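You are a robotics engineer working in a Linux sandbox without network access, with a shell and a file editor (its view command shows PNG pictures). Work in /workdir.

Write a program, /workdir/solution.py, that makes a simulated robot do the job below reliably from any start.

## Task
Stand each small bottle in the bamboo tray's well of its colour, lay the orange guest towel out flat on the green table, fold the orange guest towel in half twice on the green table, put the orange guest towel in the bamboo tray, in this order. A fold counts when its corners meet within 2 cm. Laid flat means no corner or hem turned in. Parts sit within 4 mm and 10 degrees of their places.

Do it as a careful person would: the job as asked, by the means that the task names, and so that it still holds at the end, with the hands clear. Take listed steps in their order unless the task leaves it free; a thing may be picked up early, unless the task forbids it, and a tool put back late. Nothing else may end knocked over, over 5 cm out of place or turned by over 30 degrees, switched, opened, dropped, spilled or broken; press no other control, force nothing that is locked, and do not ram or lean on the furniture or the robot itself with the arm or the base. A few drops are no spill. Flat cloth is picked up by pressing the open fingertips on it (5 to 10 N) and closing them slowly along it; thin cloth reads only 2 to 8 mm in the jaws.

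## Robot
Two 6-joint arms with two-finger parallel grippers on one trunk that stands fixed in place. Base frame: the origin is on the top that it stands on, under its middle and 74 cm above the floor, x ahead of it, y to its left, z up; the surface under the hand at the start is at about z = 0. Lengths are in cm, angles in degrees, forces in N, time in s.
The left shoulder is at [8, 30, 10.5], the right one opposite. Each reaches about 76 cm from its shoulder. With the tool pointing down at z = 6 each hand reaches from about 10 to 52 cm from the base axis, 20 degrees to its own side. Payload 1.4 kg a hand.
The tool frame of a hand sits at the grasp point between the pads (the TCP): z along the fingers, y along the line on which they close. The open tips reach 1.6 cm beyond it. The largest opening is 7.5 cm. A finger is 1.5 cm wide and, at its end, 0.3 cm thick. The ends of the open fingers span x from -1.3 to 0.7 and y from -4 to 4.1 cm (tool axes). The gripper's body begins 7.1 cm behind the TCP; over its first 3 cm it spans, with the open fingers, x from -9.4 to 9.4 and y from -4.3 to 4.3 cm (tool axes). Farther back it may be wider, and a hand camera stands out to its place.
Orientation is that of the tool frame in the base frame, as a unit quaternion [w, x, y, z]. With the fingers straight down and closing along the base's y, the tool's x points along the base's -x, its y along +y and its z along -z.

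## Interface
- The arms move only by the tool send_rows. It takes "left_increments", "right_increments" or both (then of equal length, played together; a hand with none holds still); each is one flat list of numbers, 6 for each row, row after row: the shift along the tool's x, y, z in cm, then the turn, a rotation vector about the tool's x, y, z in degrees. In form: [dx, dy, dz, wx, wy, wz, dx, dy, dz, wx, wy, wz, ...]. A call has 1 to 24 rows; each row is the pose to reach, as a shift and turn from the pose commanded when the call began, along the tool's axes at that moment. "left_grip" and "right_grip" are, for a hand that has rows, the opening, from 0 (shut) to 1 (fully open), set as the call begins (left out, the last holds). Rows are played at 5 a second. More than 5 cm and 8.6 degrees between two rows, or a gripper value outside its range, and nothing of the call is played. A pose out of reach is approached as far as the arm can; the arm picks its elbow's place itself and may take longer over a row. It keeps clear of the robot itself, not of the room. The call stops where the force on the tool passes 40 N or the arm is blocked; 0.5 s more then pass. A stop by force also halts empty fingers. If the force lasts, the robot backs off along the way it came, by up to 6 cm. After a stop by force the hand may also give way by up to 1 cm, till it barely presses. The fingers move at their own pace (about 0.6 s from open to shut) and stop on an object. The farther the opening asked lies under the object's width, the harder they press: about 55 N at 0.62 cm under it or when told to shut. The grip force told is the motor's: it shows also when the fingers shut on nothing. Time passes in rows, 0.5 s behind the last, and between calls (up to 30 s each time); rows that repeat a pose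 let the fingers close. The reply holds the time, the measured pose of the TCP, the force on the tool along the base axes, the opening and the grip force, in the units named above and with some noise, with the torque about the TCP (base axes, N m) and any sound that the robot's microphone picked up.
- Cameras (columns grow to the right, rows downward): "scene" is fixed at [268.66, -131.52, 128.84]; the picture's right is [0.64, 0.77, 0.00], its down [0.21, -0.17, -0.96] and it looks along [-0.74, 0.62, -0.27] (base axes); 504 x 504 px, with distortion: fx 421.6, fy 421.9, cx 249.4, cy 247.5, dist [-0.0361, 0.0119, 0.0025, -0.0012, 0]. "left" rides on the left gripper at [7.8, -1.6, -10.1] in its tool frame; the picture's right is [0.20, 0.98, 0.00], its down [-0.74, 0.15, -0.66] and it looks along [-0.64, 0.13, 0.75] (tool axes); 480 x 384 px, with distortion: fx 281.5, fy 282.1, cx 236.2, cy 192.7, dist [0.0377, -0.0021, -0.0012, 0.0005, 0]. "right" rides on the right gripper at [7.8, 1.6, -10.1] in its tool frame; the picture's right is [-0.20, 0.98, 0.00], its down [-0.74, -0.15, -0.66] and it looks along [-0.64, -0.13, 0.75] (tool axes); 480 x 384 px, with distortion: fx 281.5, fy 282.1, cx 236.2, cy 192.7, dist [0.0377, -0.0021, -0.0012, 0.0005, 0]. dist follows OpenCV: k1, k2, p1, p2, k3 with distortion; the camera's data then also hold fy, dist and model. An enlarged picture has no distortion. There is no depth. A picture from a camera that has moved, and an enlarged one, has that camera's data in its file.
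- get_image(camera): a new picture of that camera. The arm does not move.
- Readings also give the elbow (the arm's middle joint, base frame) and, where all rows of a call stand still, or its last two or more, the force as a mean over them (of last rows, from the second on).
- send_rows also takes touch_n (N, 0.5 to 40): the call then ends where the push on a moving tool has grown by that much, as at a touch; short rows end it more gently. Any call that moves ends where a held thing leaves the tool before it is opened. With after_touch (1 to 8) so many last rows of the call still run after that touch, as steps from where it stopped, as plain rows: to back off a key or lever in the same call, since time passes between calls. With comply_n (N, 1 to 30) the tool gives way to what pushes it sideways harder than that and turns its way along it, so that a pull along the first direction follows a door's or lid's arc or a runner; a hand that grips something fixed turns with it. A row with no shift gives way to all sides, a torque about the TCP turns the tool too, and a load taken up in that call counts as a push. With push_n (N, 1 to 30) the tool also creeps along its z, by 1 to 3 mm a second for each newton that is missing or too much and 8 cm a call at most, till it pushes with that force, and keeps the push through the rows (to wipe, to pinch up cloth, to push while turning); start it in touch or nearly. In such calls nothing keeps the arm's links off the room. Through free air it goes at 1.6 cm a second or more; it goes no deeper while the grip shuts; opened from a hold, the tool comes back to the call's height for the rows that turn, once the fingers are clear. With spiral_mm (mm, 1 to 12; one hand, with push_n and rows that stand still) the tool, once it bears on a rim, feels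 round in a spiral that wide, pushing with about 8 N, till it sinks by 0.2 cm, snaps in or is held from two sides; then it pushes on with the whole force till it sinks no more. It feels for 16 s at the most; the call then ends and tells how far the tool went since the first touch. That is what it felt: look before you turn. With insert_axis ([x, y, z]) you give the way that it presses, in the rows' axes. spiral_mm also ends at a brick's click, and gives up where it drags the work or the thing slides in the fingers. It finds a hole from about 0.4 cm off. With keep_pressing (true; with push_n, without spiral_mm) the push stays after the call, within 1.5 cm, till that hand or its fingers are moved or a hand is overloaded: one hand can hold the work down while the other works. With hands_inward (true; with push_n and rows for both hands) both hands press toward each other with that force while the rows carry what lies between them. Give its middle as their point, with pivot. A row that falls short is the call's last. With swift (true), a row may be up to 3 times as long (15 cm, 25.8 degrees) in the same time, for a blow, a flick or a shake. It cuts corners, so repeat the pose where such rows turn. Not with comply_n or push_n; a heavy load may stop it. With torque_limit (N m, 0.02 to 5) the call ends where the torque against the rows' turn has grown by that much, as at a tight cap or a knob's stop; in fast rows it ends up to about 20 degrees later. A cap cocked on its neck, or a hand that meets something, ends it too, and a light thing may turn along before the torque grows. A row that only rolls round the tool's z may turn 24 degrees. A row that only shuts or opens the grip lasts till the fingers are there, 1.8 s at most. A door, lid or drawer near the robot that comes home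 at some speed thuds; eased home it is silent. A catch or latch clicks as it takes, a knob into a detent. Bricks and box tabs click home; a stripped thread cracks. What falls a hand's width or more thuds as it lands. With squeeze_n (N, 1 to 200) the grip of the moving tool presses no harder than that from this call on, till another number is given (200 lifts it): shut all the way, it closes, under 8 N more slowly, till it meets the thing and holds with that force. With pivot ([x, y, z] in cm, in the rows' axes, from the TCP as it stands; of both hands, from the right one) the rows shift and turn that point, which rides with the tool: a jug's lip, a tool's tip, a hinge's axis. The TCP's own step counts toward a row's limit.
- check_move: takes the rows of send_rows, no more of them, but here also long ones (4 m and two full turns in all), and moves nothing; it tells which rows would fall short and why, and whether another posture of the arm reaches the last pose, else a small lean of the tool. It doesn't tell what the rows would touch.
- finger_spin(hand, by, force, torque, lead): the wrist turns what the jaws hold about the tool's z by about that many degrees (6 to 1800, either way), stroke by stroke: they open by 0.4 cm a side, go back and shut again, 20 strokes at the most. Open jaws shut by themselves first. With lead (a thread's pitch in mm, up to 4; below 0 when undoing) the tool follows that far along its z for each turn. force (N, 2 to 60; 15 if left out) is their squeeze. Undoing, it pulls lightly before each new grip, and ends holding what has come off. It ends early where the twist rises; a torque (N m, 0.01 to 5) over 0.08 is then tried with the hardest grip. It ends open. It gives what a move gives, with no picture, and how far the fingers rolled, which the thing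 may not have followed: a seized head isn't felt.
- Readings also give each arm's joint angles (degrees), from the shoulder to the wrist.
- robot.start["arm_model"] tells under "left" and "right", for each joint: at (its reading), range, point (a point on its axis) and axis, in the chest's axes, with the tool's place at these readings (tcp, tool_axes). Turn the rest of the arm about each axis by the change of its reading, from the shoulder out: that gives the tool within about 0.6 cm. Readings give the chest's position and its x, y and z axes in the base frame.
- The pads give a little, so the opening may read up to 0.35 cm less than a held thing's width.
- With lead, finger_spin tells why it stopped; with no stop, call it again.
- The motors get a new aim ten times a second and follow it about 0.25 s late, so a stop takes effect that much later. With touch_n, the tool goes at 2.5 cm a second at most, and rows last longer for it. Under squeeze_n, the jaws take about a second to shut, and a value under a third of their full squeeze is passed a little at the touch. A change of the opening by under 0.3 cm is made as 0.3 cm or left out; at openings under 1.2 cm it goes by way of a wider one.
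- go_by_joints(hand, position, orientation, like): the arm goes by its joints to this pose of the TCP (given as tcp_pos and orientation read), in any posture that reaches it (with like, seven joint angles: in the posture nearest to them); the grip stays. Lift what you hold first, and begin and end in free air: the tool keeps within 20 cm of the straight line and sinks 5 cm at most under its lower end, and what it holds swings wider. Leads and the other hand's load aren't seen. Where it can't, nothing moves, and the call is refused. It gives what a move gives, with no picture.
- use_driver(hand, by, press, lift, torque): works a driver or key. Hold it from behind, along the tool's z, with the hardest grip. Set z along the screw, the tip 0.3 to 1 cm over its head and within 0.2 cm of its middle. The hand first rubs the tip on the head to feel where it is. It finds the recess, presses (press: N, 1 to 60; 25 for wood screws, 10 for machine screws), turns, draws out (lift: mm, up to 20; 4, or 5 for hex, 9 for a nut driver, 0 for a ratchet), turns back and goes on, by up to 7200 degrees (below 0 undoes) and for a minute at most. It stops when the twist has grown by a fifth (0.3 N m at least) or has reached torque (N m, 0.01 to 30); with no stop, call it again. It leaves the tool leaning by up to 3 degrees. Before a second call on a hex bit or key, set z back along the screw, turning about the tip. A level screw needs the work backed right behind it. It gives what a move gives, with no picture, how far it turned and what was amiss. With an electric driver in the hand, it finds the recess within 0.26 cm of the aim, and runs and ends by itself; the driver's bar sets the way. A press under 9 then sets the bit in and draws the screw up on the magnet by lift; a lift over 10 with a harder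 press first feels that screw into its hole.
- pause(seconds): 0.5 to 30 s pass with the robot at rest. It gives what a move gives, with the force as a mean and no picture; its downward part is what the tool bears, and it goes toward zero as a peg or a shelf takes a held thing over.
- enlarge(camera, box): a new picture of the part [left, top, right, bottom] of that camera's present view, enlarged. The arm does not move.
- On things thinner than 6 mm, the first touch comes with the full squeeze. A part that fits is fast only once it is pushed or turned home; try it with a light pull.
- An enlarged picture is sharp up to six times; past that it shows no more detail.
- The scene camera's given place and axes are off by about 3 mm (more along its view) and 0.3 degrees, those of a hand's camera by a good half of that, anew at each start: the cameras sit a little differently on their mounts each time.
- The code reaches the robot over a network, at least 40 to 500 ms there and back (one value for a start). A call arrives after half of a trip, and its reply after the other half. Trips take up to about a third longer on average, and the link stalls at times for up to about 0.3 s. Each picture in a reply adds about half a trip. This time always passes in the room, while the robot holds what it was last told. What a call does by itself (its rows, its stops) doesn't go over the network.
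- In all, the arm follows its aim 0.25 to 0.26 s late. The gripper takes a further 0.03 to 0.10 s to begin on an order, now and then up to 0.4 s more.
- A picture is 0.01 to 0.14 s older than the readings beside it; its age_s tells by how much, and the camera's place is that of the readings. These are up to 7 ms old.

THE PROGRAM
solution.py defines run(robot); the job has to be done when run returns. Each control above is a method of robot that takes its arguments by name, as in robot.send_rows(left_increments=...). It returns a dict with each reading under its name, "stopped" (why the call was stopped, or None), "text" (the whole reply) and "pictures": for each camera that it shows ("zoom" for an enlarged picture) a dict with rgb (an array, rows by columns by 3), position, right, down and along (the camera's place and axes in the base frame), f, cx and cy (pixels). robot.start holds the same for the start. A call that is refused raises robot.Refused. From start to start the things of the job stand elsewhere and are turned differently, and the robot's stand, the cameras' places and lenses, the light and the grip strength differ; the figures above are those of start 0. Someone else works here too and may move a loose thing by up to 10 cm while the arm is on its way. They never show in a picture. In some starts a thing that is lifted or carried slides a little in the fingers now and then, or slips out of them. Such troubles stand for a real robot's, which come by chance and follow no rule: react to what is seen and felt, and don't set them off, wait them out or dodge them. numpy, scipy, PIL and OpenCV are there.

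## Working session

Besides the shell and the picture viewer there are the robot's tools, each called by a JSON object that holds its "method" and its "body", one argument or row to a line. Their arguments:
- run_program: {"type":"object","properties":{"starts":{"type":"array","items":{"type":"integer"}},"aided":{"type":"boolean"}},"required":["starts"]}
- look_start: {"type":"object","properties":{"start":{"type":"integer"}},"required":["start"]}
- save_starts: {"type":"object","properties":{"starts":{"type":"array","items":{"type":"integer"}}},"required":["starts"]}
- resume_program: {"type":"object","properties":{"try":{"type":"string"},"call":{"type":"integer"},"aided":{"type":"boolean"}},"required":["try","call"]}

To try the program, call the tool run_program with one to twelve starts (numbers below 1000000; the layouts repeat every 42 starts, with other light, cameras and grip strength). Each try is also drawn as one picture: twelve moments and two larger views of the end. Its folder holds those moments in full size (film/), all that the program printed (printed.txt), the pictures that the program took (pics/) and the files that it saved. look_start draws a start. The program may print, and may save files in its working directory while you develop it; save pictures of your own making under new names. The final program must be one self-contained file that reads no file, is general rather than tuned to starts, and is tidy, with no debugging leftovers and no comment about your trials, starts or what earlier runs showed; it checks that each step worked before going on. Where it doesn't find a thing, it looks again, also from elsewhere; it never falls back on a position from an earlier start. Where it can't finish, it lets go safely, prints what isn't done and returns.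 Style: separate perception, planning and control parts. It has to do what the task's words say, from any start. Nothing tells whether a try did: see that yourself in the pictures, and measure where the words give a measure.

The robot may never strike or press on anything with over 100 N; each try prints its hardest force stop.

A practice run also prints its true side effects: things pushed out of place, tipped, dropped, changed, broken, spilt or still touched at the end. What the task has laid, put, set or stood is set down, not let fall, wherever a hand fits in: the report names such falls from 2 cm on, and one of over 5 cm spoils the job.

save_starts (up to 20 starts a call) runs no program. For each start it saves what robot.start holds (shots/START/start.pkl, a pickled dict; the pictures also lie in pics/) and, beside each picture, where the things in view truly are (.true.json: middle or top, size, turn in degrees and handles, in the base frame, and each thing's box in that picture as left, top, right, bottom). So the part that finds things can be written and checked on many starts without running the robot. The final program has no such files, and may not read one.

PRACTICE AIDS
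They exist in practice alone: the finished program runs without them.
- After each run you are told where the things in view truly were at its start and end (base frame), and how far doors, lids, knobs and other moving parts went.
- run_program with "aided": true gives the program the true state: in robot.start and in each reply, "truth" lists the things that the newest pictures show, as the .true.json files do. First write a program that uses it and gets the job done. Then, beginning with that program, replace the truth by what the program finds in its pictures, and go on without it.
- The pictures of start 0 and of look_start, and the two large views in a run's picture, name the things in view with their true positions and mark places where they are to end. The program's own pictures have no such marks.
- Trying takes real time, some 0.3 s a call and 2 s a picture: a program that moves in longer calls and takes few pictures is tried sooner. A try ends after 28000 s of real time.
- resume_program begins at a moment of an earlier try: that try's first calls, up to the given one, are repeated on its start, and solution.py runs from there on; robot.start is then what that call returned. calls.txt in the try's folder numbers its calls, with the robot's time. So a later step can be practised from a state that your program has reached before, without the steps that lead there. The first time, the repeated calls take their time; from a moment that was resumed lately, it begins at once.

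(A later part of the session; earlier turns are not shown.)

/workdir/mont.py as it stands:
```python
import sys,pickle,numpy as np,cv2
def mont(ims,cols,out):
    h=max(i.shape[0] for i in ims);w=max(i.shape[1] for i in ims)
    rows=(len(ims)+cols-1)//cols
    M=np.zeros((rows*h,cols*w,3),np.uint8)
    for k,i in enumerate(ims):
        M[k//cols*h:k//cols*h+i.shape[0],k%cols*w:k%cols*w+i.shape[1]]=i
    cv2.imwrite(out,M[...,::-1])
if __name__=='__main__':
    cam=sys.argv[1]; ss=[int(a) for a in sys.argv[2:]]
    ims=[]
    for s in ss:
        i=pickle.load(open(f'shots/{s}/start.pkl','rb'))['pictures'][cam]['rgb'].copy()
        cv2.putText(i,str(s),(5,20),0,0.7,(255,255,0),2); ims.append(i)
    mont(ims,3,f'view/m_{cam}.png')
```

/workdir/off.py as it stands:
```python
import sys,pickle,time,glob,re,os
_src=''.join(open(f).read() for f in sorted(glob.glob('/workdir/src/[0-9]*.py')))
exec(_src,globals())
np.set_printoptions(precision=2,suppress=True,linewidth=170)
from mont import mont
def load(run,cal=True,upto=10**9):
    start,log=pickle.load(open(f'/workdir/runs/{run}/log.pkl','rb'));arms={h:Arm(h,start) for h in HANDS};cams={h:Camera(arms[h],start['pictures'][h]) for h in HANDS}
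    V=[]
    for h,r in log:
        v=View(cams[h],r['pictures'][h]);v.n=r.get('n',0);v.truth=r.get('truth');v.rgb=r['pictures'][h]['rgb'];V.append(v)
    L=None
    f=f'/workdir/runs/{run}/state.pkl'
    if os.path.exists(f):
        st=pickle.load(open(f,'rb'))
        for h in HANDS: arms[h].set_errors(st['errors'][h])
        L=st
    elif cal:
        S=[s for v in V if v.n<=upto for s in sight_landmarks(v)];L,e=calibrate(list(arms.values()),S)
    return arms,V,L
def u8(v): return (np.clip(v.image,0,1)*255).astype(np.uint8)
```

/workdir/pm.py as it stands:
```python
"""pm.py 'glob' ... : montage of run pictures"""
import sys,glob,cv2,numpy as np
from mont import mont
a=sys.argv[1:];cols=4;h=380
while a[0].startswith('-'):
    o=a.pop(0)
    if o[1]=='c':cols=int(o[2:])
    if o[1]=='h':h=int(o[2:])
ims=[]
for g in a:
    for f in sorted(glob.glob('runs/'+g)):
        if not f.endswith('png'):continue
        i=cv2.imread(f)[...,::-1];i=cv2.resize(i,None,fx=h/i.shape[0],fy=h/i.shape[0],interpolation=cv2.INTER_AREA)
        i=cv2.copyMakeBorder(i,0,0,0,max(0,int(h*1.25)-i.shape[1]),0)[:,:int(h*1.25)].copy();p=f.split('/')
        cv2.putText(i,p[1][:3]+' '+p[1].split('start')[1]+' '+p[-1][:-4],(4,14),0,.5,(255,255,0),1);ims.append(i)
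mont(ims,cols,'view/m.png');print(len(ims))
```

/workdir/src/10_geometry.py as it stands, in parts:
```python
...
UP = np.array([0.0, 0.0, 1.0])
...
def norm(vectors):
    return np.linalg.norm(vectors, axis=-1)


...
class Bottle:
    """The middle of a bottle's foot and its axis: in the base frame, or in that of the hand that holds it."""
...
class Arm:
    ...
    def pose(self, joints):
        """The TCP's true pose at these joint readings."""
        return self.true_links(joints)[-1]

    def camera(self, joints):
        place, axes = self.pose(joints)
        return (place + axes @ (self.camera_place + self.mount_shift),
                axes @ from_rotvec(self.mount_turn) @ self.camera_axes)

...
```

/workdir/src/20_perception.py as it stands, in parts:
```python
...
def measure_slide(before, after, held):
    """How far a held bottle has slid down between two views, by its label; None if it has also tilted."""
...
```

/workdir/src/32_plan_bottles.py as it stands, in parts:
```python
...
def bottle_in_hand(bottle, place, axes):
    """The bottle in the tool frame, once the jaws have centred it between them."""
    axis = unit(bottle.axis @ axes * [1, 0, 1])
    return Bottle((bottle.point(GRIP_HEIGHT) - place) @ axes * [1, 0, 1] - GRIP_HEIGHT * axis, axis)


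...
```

View /workdir/view/m.png

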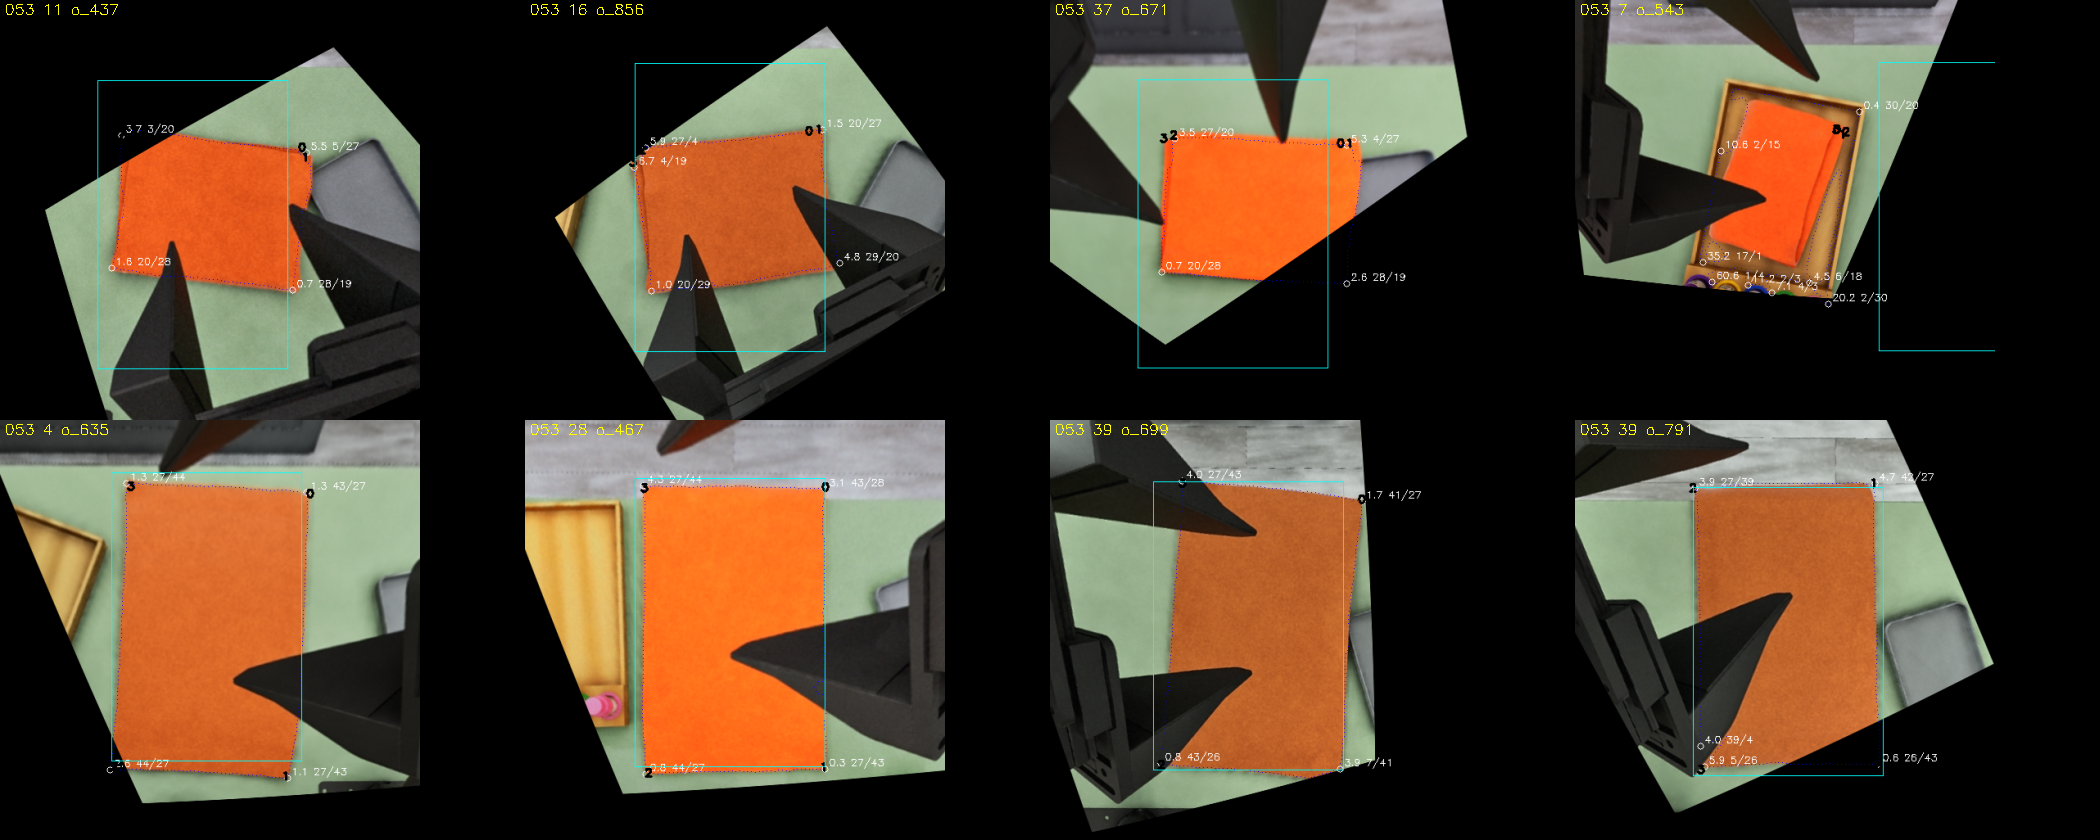

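```bash
cd /workdir; python3 pm.py -c5 -h340 '053_start32/pics/o_*.png'
```

```text
14
```

View /workdir/view/m.png

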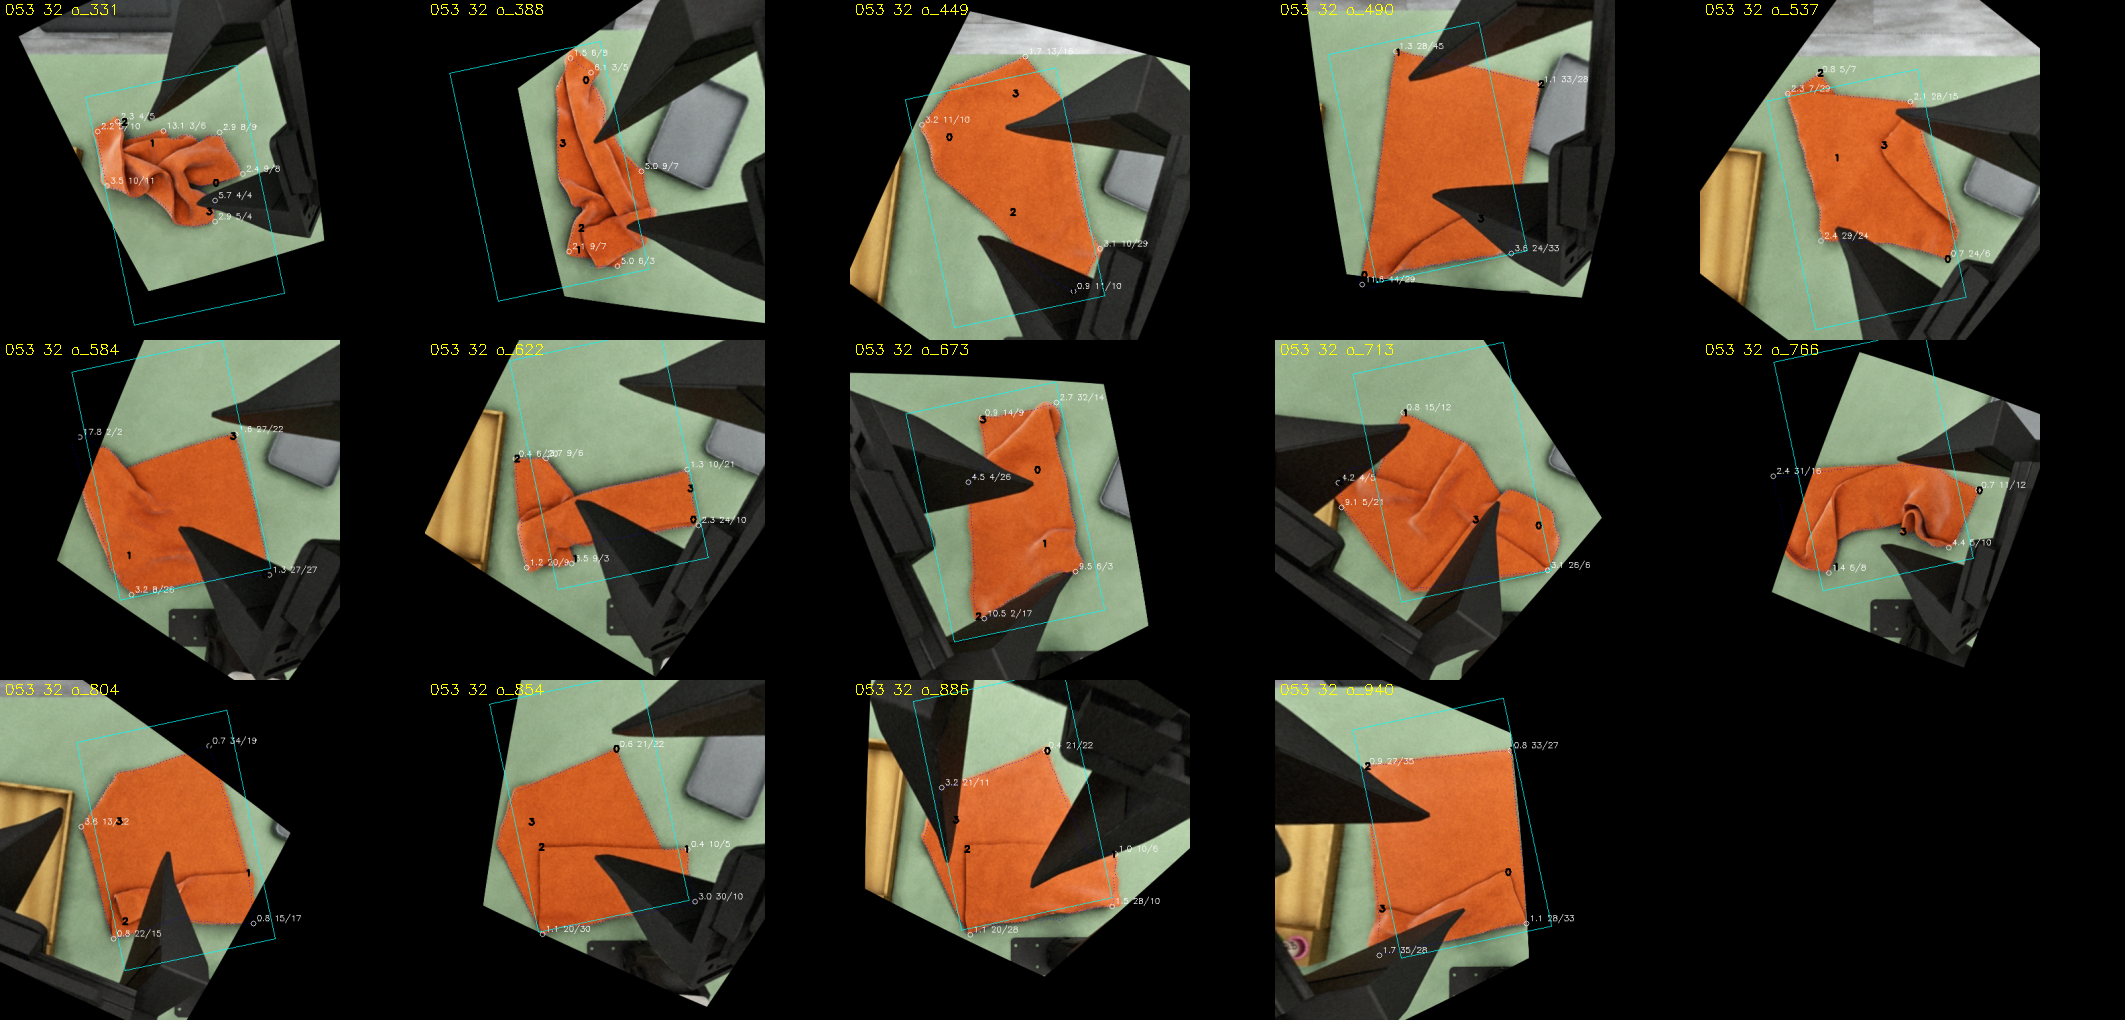

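```bash
cd /workdir; python3 pm.py -c5 -h340 '053_start4/pics/o_596.png' '053_start4/pics/o_673.png' '053_start4/pics/o_714.png' '053_start4/pics/o_750.png' '053_start4/pics/o_790.png' '053_start28/pics/o_3*.png' '053_start28/pics/o_423.png' '053_start28/pics/o_509.png' '053_start28/pics/o_555.png' '053_start22/pics/o_507.png' '053_start22/pics/o_531.png' '053_start22/pics/o_566.png' '053_start39/pics/o_437.png' '053_start39/pics/o_469.png' '053_start16/pics/o_389.png' '053_start16/pics/o_421.png' '053_start37/pics/o_4*.png' '053_start11/pics/o_403.png'
```

```text
20
```

View /workdir/view/m.png

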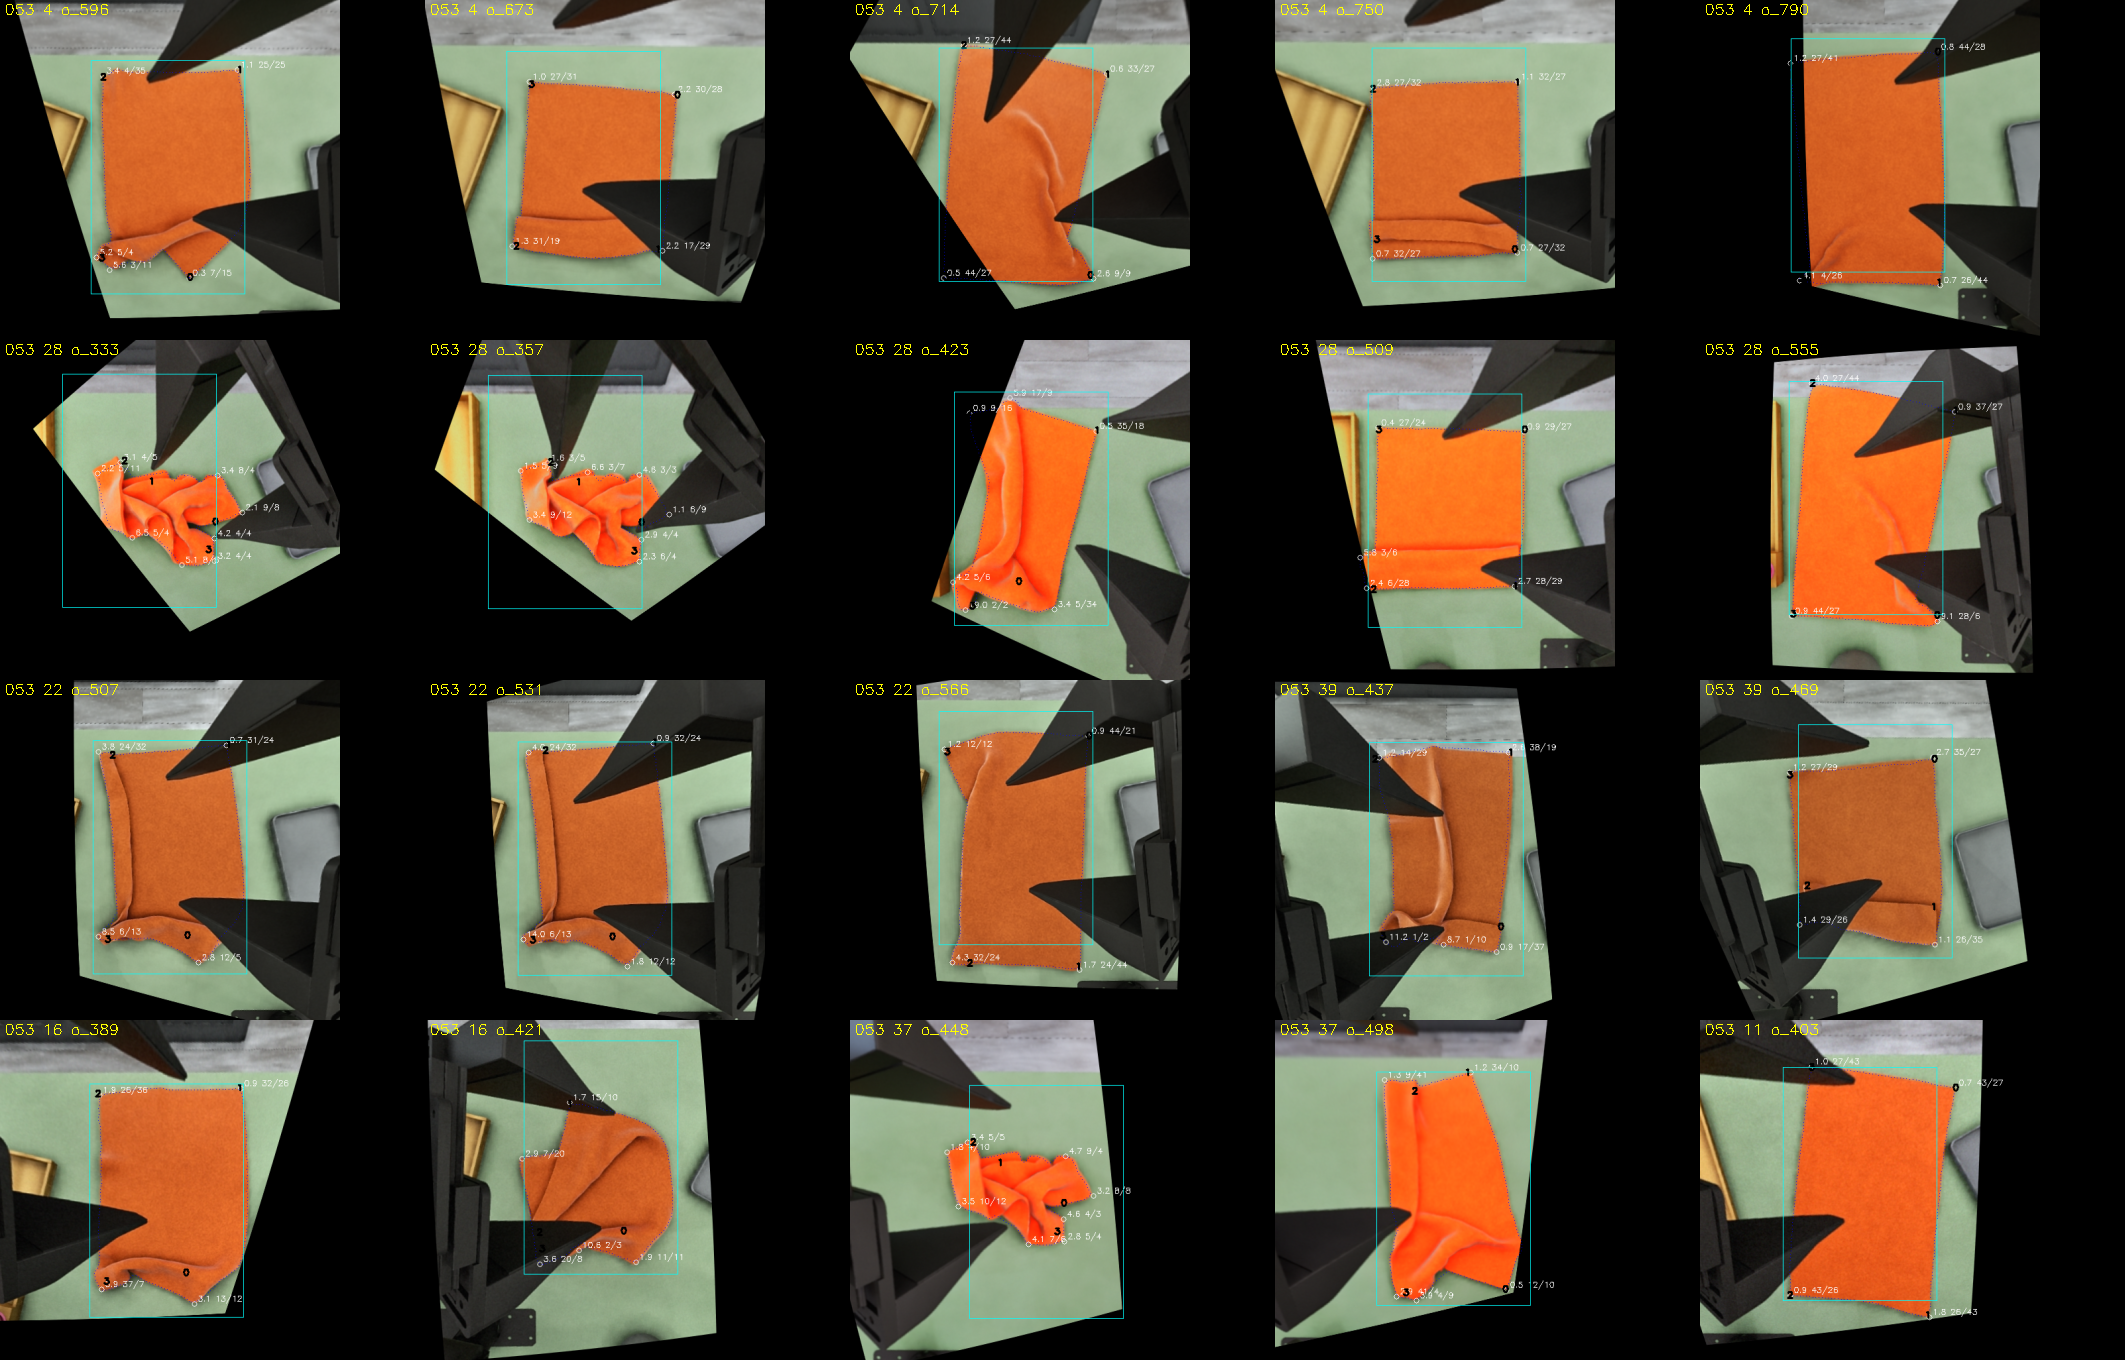

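```bash
cd /workdir; cat runs/052_start1/printed.txt; cat runs/053_start22/printed.txt | tail -6
```

```text
 n13 t261 S0>1 1.0 sz [44.1 27.1] rag 1.0
  fold pull 8    pre   14 C (21.8 -13.9 0.3) (-21.1 -13.6 1.2) (-21.0 12.9 0.3) (22.4 13.5 1.2) | (-9.3 43.7 16.7) (-1.3 -36.8 17.5)
   pinch [-22.1  12.4] [-22.6 -13. ] [-126.   -7.  -15.] [114.   3.   1.]
[ 0.4 -0.2][0.5 0.1]w 0.22 0.26    taken 24 C (21.4 -13.8 0.3) (-20.2 -12.8 3.9) (-20.1 11.8 2.8) (21.4 13.7 1.2) | (-20.3 11.5 2.8) (-20.5 -12.3 2.8)
   carry 27 C (14.6 -14.1 0.3) (3.7 -13.7 12.1) (4.6 11.5 11.1) (14.2 13.1 1.2) | (4.8 11.5 10.9) (4.0 -13.4 10.8)
[-7.7  0.3][-7.6 -0.3]   carry 31 C (14.7 -14.1 0.3) (12.7 -14.7 2.9) (12.9 10.8 1.6) (14.3 13.1 1.2) | (13.0 10.9 1.2) (12.8 -14.6 1.3)
   open  34 C (14.7 -13.9 0.3) (14.6 -15.2 1.6) (14.2 12.1 1.6) (14.2 13.2 1.3) | (14.7 12.3 11.3) (14.2 -15.7 11.3)
 n42 t315 S1>2 0.52 sz [21.2 28.2] rag 0.5 at [36. -6.] -5 err [ 1. -1.] 1 off (-0.1 -1.3) (-0.0 -1.1) d 1.3
   pre   44 C (11.1 -13.3 0.3) (11.0 -14.6 1.6) (10.9 12.7 1.6) (10.9 13.8 1.3) | (-12.3 44.7 16.8)
   pinch [-10.6  11. ] [-95.   9.   3.]
[0. 0.]STOPPED 51 stopped in row 3 (left hand): the held thing left the tool; the commanded pose is now the 
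w 0.4    taken 55 C (11.0 -13.3 0.3) (10.7 -14.5 1.7) (10.9 12.8 1.6) (10.9 13.9 1.2) | (-7.8 11.7 2.9)
   carry 57 C (11.5 -9.9 0.3) (11.7 -11.0 1.6) (-0.0 13.6 1.5) (-0.6 14.6 1.2) | (-16.3 4.1 3.3)
   open  60 C (11.5 -10.0 0.3) (11.7 -11.0 1.6) (0.0 13.8 1.6) (-0.5 14.7 1.2) | (-17.8 3.2 11.5)
 n68 t354 S2>2 0.52 sz [21.5 28. ] rag 0.7 at [32. -8.] 20 err [-1. -0.] -4 off (-0.3 -1.1) (0.1 -1.1) d 1.1
  fold pull 0    pre   70 C (11.1 -13.5 0.3) (10.9 -14.6 1.6) (10.8 12.8 1.6) (10.7 13.9 1.2) | (12.8 46.1 16.6) (-15.0 -29.9 17.4)
   pinch [ 9.1 14.4] [-9.3 13.6] [ 20.  -5. -11.] [21. 14. -4.]
[ 0.4 -0.1][0. 0.]STOPPED 79 stopped in row 3 (left hand): the held thing left the tool; the commanded pose is now the 
w 0.44 0.42    taken 86 C (11.4 -13.0 0.3) (11.1 -13.9 1.5) (10.4 11.7 4.3) (10.0 11.8 4.1) | (8.2 11.5 3.0) (-9.5 10.6 3.1)
   carry 89 C (11.4 -13.0 0.3) (11.1 -14.0 1.5) (11.0 -5.2 9.7) (10.6 -5.1 9.4) | (9.1 -5.7 8.2) (-9.1 -4.9 8.3)
[0.4 0. ][ 0.2 -0.5]   carry 95 C (10.9 -14.9 0.3) (10.6 -15.9 1.6) (11.1 -11.3 4.6) (10.8 -11.3 4.2) | (9.5 -12.0 3.0) (-9.0 -10.8 2.8)
   open  99 C (11.0 -15.4 0.3) (10.5 -16.4 0.7) (11.1 -16.9 1.1) (11.9 -15.0 1.9) | (9.9 -14.3 11.9) (-9.6 -12.2 11.4)
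 n107 t410 S2>3 0.28 sz [21.9 14.5] rag 1.1 at [ 36. -15.] 14 err [ 1. -1.] -6 off (-0.4 -1.0) (0.3 -1.5) (0.8 0.5) d 2.1
   pre   109 C (10.7 -6.3 0.3) (10.3 -7.3 0.7) (10.9 -7.8 1.1) (11.5 -5.8 1.9) | (5.9 54.8 16.7)
   pinch [0.1 7.2] [ 14.   4. -15.]
[0. 0.]w 0.84    taken 120 C (10.4 -6.3 0.3) (10.0 -7.3 0.7) (10.4 -7.8 1.1) (10.9 -5.7 1.9) | (-0.3 3.6 2.9)
   carry 123 C (24.3 34.4 0.9) (23.7 33.8 1.3) (24.1 33.5 1.8) (25.0 35.3 2.5) | (14.7 45.8 3.0)
   open  126 C (24.5 34.5 0.9) (23.8 33.8 1.3) (24.2 33.5 1.8) (25.1 35.3 2.5) | (14.9 47.5 11.3)
 n134 t455 S3>4 0.27 sz [22.5 14.2] rag 2.7 at [40. 29.] 6 err [-0.  0.] -5 off (-0.6 -0.8) (-0.1 -1.1) (0.5 0.9) d 2.0
DONE
  c2+0 c1+2 w 0.26 0.28 span 25.1 n642 t1217 S0>1 1.0 sz [43.7 27.6] rag 0.4
  fold pull 14 [ 0.3 -0.3][ 0.2 -0.1]w 0.31 0.26 [-15.3  -0.7][-15.1  -1.3] n666 t1263 S1>2 0.52 sz [22.1 28.4] rag 1.1 at [ 34. -11.] -1 err [-1. -2.] -1 off (0.5 -1.5) (1.6 -1.5) d 2.2
[0. 0.]w 0.55  n688 t1303 S2>2 0.53 sz [21.8 27.6] rag 1.4 at [ 30. -11.] 21 err [-0.  0.] -1 off (0.5 -1.5) (1.9 -1.6) d 2.4
  fold pull 0 [0.2 0.1][0. 0.]w 0.48 0.81 [0.5 0.6][ 0.5 -0.1] n731 t1374 S2>3 0.28 sz [21.2 14.1] rag 1.2 at [ 33. -18.] 21 err [ 0. -1.] -0 off (0.3 -3.5) (0.5 -1.3) (-1.4 -2.5) d 3.5
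[0. 0.]w 1.14  n766 t1441 S3>4 0.27 sz [22.4 13.7] rag 1.2 at [40. 23.] -22 err [1. 1.] -5 off (0.8 -2.5) (0.4 -0.8) (-0.9 -1.5) d 2.6
DONE 779 1470.2
```

View /workdir/runs/053_start20/film.png

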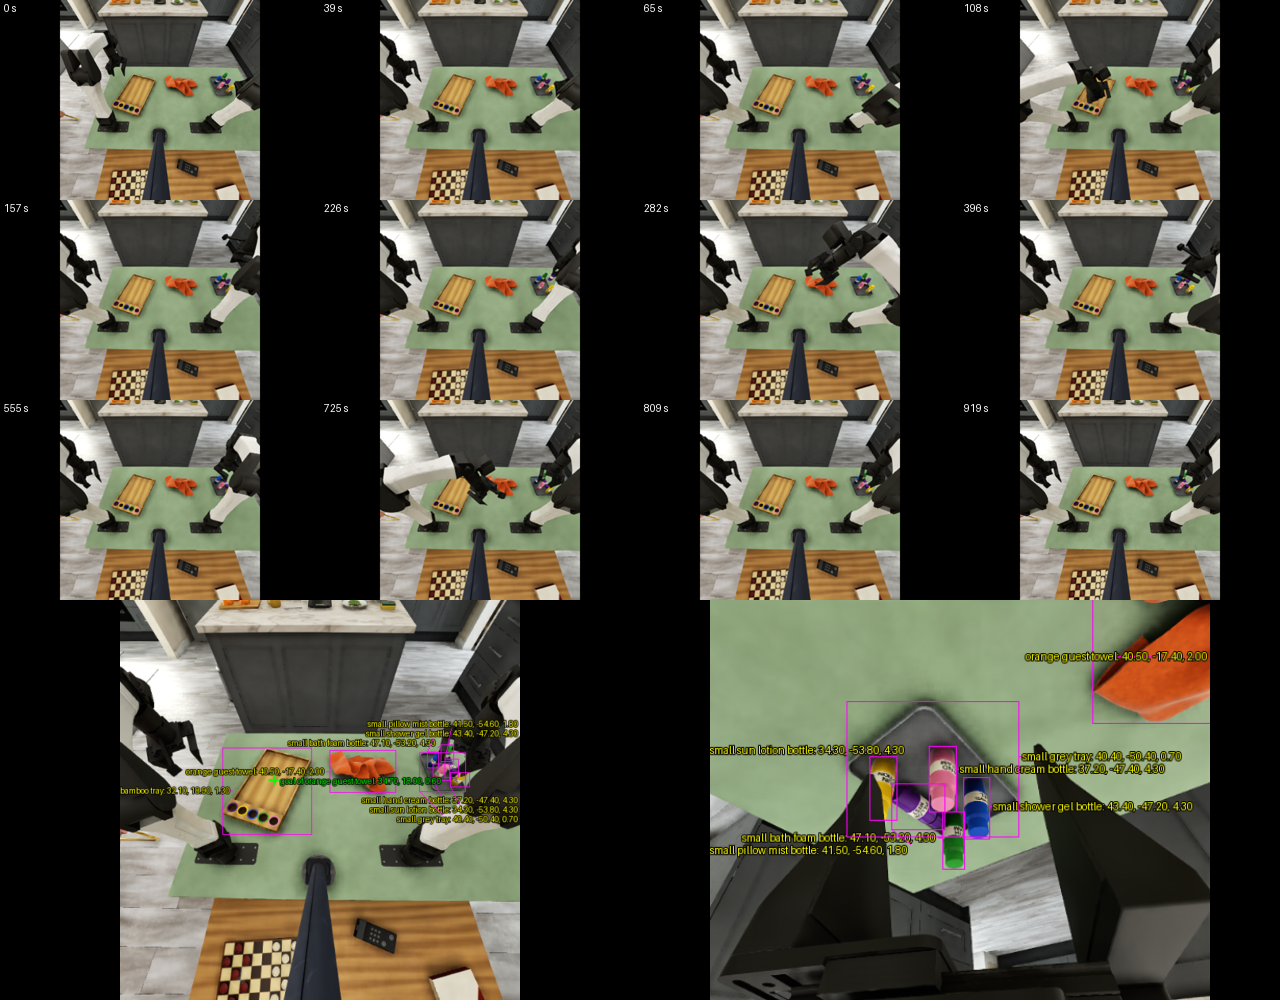

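```bash
cd /workdir; cat tr.py stops.py; cat > bt.py <<'E'
"""bt.py run colourword from to : true bottle place per picture + hand state"""
import sys,pickle,numpy as np
np.set_printoptions(precision=2,suppress=True,linewidth=170)
run,word,a,b=sys.argv[1],sys.argv[2],int(sys.argv[3]),int(sys.argv[4])
st,log=pickle.load(open(f'runs/{run}/log.pkl','rb'));T=pickle.load(open(f'runs/{run}/trace.pkl','rb'))
rows=[]
for cam,r in log:
    o=[o for o in r['truth'] or [] if word in o['name']]
    if a<=r['n']<=b: rows.append((r['n'],f"PIC {cam} "+(str({k:v for k,v in o[0].items() if k in('centre','size','top_z','yaw','tilt')}) if o else '-')))
for n,name,k,r in T:
    if a<=n<=b:
        hs=[h for h in('left','right') if h+'_increments' in k]
        rows.append((n,f"t{r['clock']:.0f} "+' '.join(f"{h[0]} rows{len(k[h+'_increments'])//6} g{k.get(h+'_grip','-') if isinstance(k.get(h+'_grip','-'),str) else round(k[h+'_grip'],2)} p{np.array(r[h+'_tcp_pos'])} w{r[h+'_width']} gf{r[h+'_grip_force']} F{np.array(r[h+'_wrist_force'])}" for h in hs)+' '+str({x:y for x,y in k.items() if 'incr' not in x and 'grip' not in x} or '')+' '+str(r['stopped'] or '')[:60]+str(r.get('sound',''))))
for n,s in sorted(rows): print(n,s)
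E
python3 bt.py 053_start20 pillow 78 125
```

```text
from off import *
run=sys.argv[1];a,b=int(sys.argv[2]),int(sys.argv[3])
start,log=pickle.load(open(f'runs/{run}/log.pkl','rb'));arms={h:Arm(h,start) for h in HANDS};st=pickle.load(open(f'runs/{run}/state.pkl','rb'))
for h in HANDS:arms[h].set_errors(st['errors'][h])
for n,name,k,r in pickle.load(open(f'runs/{run}/trace.pkl','rb')):
    if a<=n<=b:
        o={x:y for x,y in k.items() if 'incr' not in x}
        for h in HANDS:
            if h+'_increments' in k:
                q=arms[h].read_joints(*tool_reading(r,h));p,R=arms[h].pose(q)
                print(n,h[0],f"rows {len(k[h+'_increments'])//6}",'p',p.round(2),'q',q.round(0).astype(int),'F',np.round(r.get(h+'_mean force') or r[h+'_wrist_force'],1),'w',r[h+'_width'],{x.replace('left_','').replace('right_',''):np.round(y,2).tolist() for x,y in o.items()} or '',(r['stopped'] or '')[25:70])
"""stops.py RUN: calls whose rows fell short"""
from off import *
for run in sys.argv[1:]:
    arms,V,L=load(run);T=pickle.load(open(f'runs/{run}/trace.pkl','rb'));prev=None
    for n,name,k,r in T:
        if name=='send_rows' and prev:
            for h in HANDS:
                if h+'_increments' in k:
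                    p,R=tool_reading(prev,h);inc=np.reshape(k[h+'_increments'],(-1,6))[-1];goal=p+R@inc[:3];q,Q=tool_reading(r,h)
                    if norm(goal-q)>3 and 'push_n' not in k:
                        J={x:arms[x].read_joints(*tool_reading(r,x)) for x in HANDS};S={x:arms[x].all_spheres(J[x],r[x+'_width']) for x in HANDS}
                        gj=arms[h].read_joints(goal,R@from_rotvec(inc[3:]))
                        print(run,n,h,'from',p.round(),'goal',goal.round(),'at',q.round(),'q',J[h].round(),'goalq',gj.round(),'gap',sphere_gap(S['left'],S['right']).round(1),'self',arms[h].clearance(J[h],floor=-2).round(1),'F',r[h+'_wrist_force'],r['stopped'])
        prev=r
78 t143 r rows9 g1.0 p[ 39.94 -48.09  20.26] w7.5 gf0.0 F[-0.6  0.1  0.1]  
79 t144 r rows1 g- p[ 39.94 -48.09  20.25] w7.5 gf0.0 F[-0.1 -0.4  1. ]  
80 PIC right {'centre': [40.5, -53.5, 4.3], 'size': [2.8, 2.8, 7.8], 'yaw': 92.0, 'tilt': 0}
81 t147 r rows10 g1.0 p[ 44.35 -52.86  16.88] w7.5 gf0.1 F[-3.9 -0.3 -0.9]  
82 t148 r rows1 g- p[ 44.34 -52.86  16.92] w7.5 gf0.1 F[-2.8 -0.3 -1.6]  
83 PIC right {'centre': [40.5, -53.5, 4.3], 'size': [2.8, 2.8, 7.8], 'yaw': 92.0, 'tilt': 0}
84 t152 r rows18 g1.0 p[ 38.93 -49.49  19.01] w7.5 gf0.0 F[-0.8  0.7 -2.1]  
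85 t156 r rows18 g1.0 p[ 44.08 -47.52  26.95] w7.5 gf0.1 F[-0.4  0.9 -1.9]  
86 t157 r rows1 g- p[ 44.09 -47.51  26.96] w7.5 gf0.1 F[-0.5 -0.8 -1.5]  
87 PIC right {'centre': [40.5, -53.5, 4.3], 'size': [2.8, 2.8, 7.8], 'yaw': 92.0, 'tilt': 0}
88 t160 r rows8 g1.0 p[ 43.12 -58.42  20.18] w7.5 gf0.1 F[-1.5  2.6 -0.6]  
89 t161 r rows1 g- p[ 43.12 -58.42  20.18] w7.5 gf0.0 F[-2.4  1.7 -0.4]  
90 PIC right {'centre': [40.5, -53.5, 4.3], 'size': [2.8, 2.8, 7.8], 'yaw': 92.0, 'tilt': 0}
91 t164 r rows9 g1.0 p[ 26.61 -60.52  21.86] w7.5 gf0.1 F[ 0.8 -1.  -0.7]  
92 t165 r rows1 g- p[ 26.61 -60.52  21.85] w7.5 gf0.1 F[ 0.6 -1.7  0.2]  
93 PIC right {'centre': [40.5, -53.5, 4.3], 'size': [2.8, 2.8, 7.8], 'yaw': 92.0, 'tilt': 0}
94 t167 r rows9 g1.0 p[ 32.61 -53.09  20.02] w7.5 gf0.1 F[ 0.3 -1.6  0.6]  
95 t168 r rows1 g- p[ 32.61 -53.08  20.02] w7.5 gf0.2 F[-0.1 -1.6  0.6]  
96 PIC right {'centre': [40.5, -53.5, 4.3], 'size': [2.8, 2.8, 7.8], 'yaw': 92.0, 'tilt': 0}
97 t171 r rows8 g1.0 p[ 37.13 -49.39  17.8 ] w7.5 gf0.1 F[-0.3  0.6 -1.6]  
98 t172 r rows1 g- p[ 37.14 -49.37  17.81] w7.5 gf0.2 F[-0.5 -0.2 -0.5]  
99 PIC right {'centre': [40.5, -53.5, 4.3], 'size': [2.8, 2.8, 7.8], 'yaw': 92.0, 'tilt': 0}
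100 t177 r rows18 g1.0 p[23.81 -4.09 20.77] w7.5 gf0.1 F[-0.3  0.1 -0.5]  
101 t178 r rows1 g- p[23.8  -4.09 20.78] w7.5 gf0.0 F[-0.3 -0.3 -1.2]  
102 PIC right {'centre': [40.5, -53.5, 4.3], 'size': [2.8, 2.8, 7.8], 'yaw': 92.0, 'tilt': 0}
103 t183 r rows21 g1.0 p[19.39  2.76 13.99] w7.5 gf0.0 F[-0.7 -1.2 -0.9]  
104 t188 r rows21 g1.0 p[19.56 13.58 17.68] w7.5 gf0.1 F[-0.6 -1.4  0.7]  
105 t189 r rows1 g- p[19.57 13.58 17.7 ] w7.5 gf0.0 F[ 0.6 -0.4 -0.1]  
106 PIC right {'centre': [40.5, -53.5, 4.3], 'size': [2.8, 2.8, 7.8], 'yaw': 92.0, 'tilt': 0}
107 t195 r rows16 g1.0 p[ 38.83 -19.27  18.3 ] w7.5 gf0.1 F[1.4 0.8 1.3]  
108 t199 r rows16 g1.0 p[ 27.69 -40.26  18.33] w7.5 gf0.0 F[2.4 0.  1.1]  
109 t202 r rows7 g0.64 p[ 40.28 -54.18  13.62] w4.8 gf0.0 F[-2.1  1.3 -1.7]  
110 PIC right {'centre': [40.5, -53.5, 4.3], 'size': [2.8, 2.8, 7.8], 'yaw': 92.0, 'tilt': 0}
111 t205 r rows7 g- p[ 40.42 -54.31   6.85] w4.8 gf0.2 F[0.2 0.  0.2]  
112 t206 r rows4 g0.0 p[ 40.38 -54.31   6.77] w2.64 gf57.9 F[ 1.8 -0.2  2.9]  
113 PIC right {'centre': [40.5, -53.5, 4.3], 'size': [2.8, 2.8, 7.8], 'yaw': 92.0, 'tilt': 0}
114 t211 r rows18 g- p[ 26.09 -41.3    7.61] w2.64 gf57.7 F[ 1.7 -1.   0.9]  
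115 t215 r rows18 g- p[20.95  3.37  7.66] w2.64 gf57.9 F[-1.  -2.7 -0.7]  
116 PIC right {'centre': [22.0, 2.1, 5.1], 'size': [2.8, 2.8, 7.8], 'yaw': 147.0, 'tilt': 0}
117 t217 r rows6 g- p[20.88  3.21 12.89] w2.64 gf57.9 F[-0.4 -0.8 -1.7]  
118 t222 r rows17 g- p[ 25.94 -37.16  10.62] w2.64 gf57.2 F[-1.7  0.8 -1.1]  
119 t226 r rows17 g- p[ 40.39 -54.36  14.48] w2.64 gf58.8 F[ 2.7 -2.6  1.5]  
120 t227 r rows5 g- p[ 40.46 -54.36  10.61] w2.64 gf58.1 F[ 0.7 -0.3  0.3]  
121 t231 r rows16 g- p[ 41.22 -54.8    8.29] w2.64 gf58.0 F[-0.2 -0.9  1.2] {'push_n': 4} 
122 t233 r rows3 g0.64 p[ 41.15 -54.9    8.26] w4.84 gf0.0 F[-0.9  1.1  0.5]  
123 t234 r rows4 g- p[ 41.24 -54.88  13.62] w4.84 gf0.1 F[-3.2  3.1 -2.6]  
124 t236 r rows3 g0.65 p[ 41.28 -54.9   13.69] w4.84 gf0.0 F[-1.4  2.  -0.6]  
125 t238 r rows8 g1.0 p[ 27.69 -40.22  18.28] w7.5 gf0.0 F[ 1.6 -0.8  1.4]  
```

```bash
cd /workdir; export OMP_NUM_THREADS=1; cat > t45.py <<'E'
"""every pair (first view after a grip, later view while held): measured slide vs truth"""
from off import *
A=np.array
WORD={'pink':'hand cream','green':'bath foam','blue':'shower gel','yellow':'sun lotion','purple':'pillow mist'}
cases=[]
for run in sys.argv[1:]:
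    arms,V,L=load(run);T=pickle.load(open(f'runs/{run}/trace.pkl','rb'));R={n:r for n,_,k,r in T};K={n:k for n,_,k,r in T};first=None
    for v in V:
        h=v.camera.arm.hand;r=R.get(v.n-1)
        if not r or not 1.6<r[h+'_width']<3.3 or r[h+'_grip_force']<20: continue
        p,ax=arms[h].pose(v.joints);B=[o for o in v.truth if 'bottle' in o['name']]
        if not B: continue
        o=min(B,key=lambda o:norm(A(o['centre'])-p));c=(A(o['centre'])-p)@ax
        if K[v.n-1].get(h+'_grip')==0:
            first=v;held=bottle_in_hand(Bottle(A(o['centre'])-3.9*UP,UP),p,ax);c0=c;continue
        if first is None: continue
        s=measure_slide(first,v,held);true=-(c-c0)@held.axis
        cases.append((run,first.n,v.n,first,v,held,o,true))
        if s is None or abs(s)>.15 or abs(true)>.25: print(run,first.n,v.n,h[0],o['name'][6:-7],'slide',s if s is None else round(s,2),'true %.2f'%true,(c-c0).round(1),'tilt',o['tilt'],'w',r[h+'_width'],flush=True)
print(len(cases))
pickle.dump([(c[0],c[1],c[2],c[3].rgb,c[4].rgb) for c in cases],open('/tmp/slides.pkl','wb'))
E
(python3 t45.py 053_start{4,20,22} > /tmp/a.txt & python3 t45.py 053_start{29,37,39} >/tmp/b.txt; wait); cat /tmp/a.txt /tmp/b.txt
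```

```text
053_start4 148 151 r sun lotion slide 0.35 true 0.41 [ 0.1 -0.1  0.4] tilt 1 w 2.65
053_start4 211 213 r sun lotion slide 1.05 true 1.29 [-0.1 -0.1  1.3] tilt 1 w 2.62
053_start4 303 305 r shower gel slide 0.0 true 0.27 [ 0.1 -0.1  0.3] tilt 2 w 2.65
053_start4 333 336 r bath foam slide 0.3 true 0.59 [ 0.1 -0.2  0.6] tilt 1 w 2.65
053_start4 412 415 r bath foam slide 0.0 true 0.39 [-0.  -0.   0.4] tilt 1 w 2.65
053_start29 159 161 l sun lotion slide 1.75 true 1.44 [ 0.4 -0.4  1.4] tilt 1 w 2.62
053_start29 255 257 l shower gel slide 0.2 true 0.21 [ 0.3 -0.3  0.2] tilt 1 w 2.66
053_start29 255 260 l shower gel slide 0.2 true 0.19 [ 0.3 -0.1  0.2] tilt 1 w 2.66
053_start29 285 287 l bath foam slide 0.75 true 1.54 [-0.1 -0.5  1.5] tilt 1 w 2.66
053_start37 117 119 r pillow mist slide 0.0 true 0.28 [-0.  -0.1  0.3] tilt 0 w 2.65
053_start37 130 135 l pillow mist slide 0.0 true 0.34 [0.5 0.1 0.3] tilt 2 w 2.67
053_start37 161 166 l sun lotion slide 0.0 true 0.39 [ 0.3 -0.   0.4] tilt 2 w 2.67
053_start37 182 184 r shower gel slide 0.0 true 0.35 [-0.1 -0.1  0.3] tilt 0 w 2.67
053_start37 195 200 l shower gel slide 0.0 true 0.31 [ 0.3 -0.1  0.3] tilt 2 w 2.67
053_start37 215 217 r bath foam slide 0.0 true 0.37 [-0.1 -0.2  0.4] tilt 1 w 2.65
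053_start37 227 232 l bath foam slide 0.0 true 0.32 [ 0.4 -0.2  0.3] tilt 1 w 2.67
053_start37 249 251 r hand cream slide 0.0 true 0.26 [-0.1  0.1  0.3] tilt 1 w 2.65
053_start37 262 264 l hand cream slide None true 0.18 [ 0.3 -0.1  0.2] tilt 1 w 2.67
053_start39 113 115 r pillow mist slide 0.2 true 0.29 [ 0.1 -0.1  0.3] tilt 1 w 2.65
053_start39 126 128 l pillow mist slide 0.2 true 0.42 [ 0.2 -0.1  0.4] tilt 1 w 2.65
053_start39 126 131 l pillow mist slide 0.2 true 0.72 [ 0.1 -0.1  0.7] tilt 1 w 2.65
053_start39 143 145 r sun lotion slide 0.5 true 0.49 [ 0.  -0.1  0.5] tilt 1 w 2.64
053_start39 232 237 l sun lotion slide 0.0 true 0.48 [ 0.1 -0.   0.5] tilt 2 w 2.65
053_start39 252 255 l shower gel slide 0.0 true 0.41 [ 0.1 -0.1  0.4] tilt 2 w 2.66
053_start39 252 258 l shower gel slide 0.0 true 0.64 [0.1 0.  0.6] tilt 2 w 2.66
053_start39 272 274 r bath foam slide 0.0 true 0.37 [-0.1 -0.1  0.4] tilt 1 w 2.65
053_start39 285 290 l bath foam slide 0.0 true 0.40 [ 0.1 -0.   0.4] tilt 2 w 2.66
053_start39 303 306 l hand cream slide 0.0 true 0.27 [ 0.2 -0.1  0.3] tilt 1 w 2.66
053_start39 303 309 l hand cream slide -0.05 true 0.49 [ 0.2 -0.   0.5] tilt 1 w 2.66
43
```

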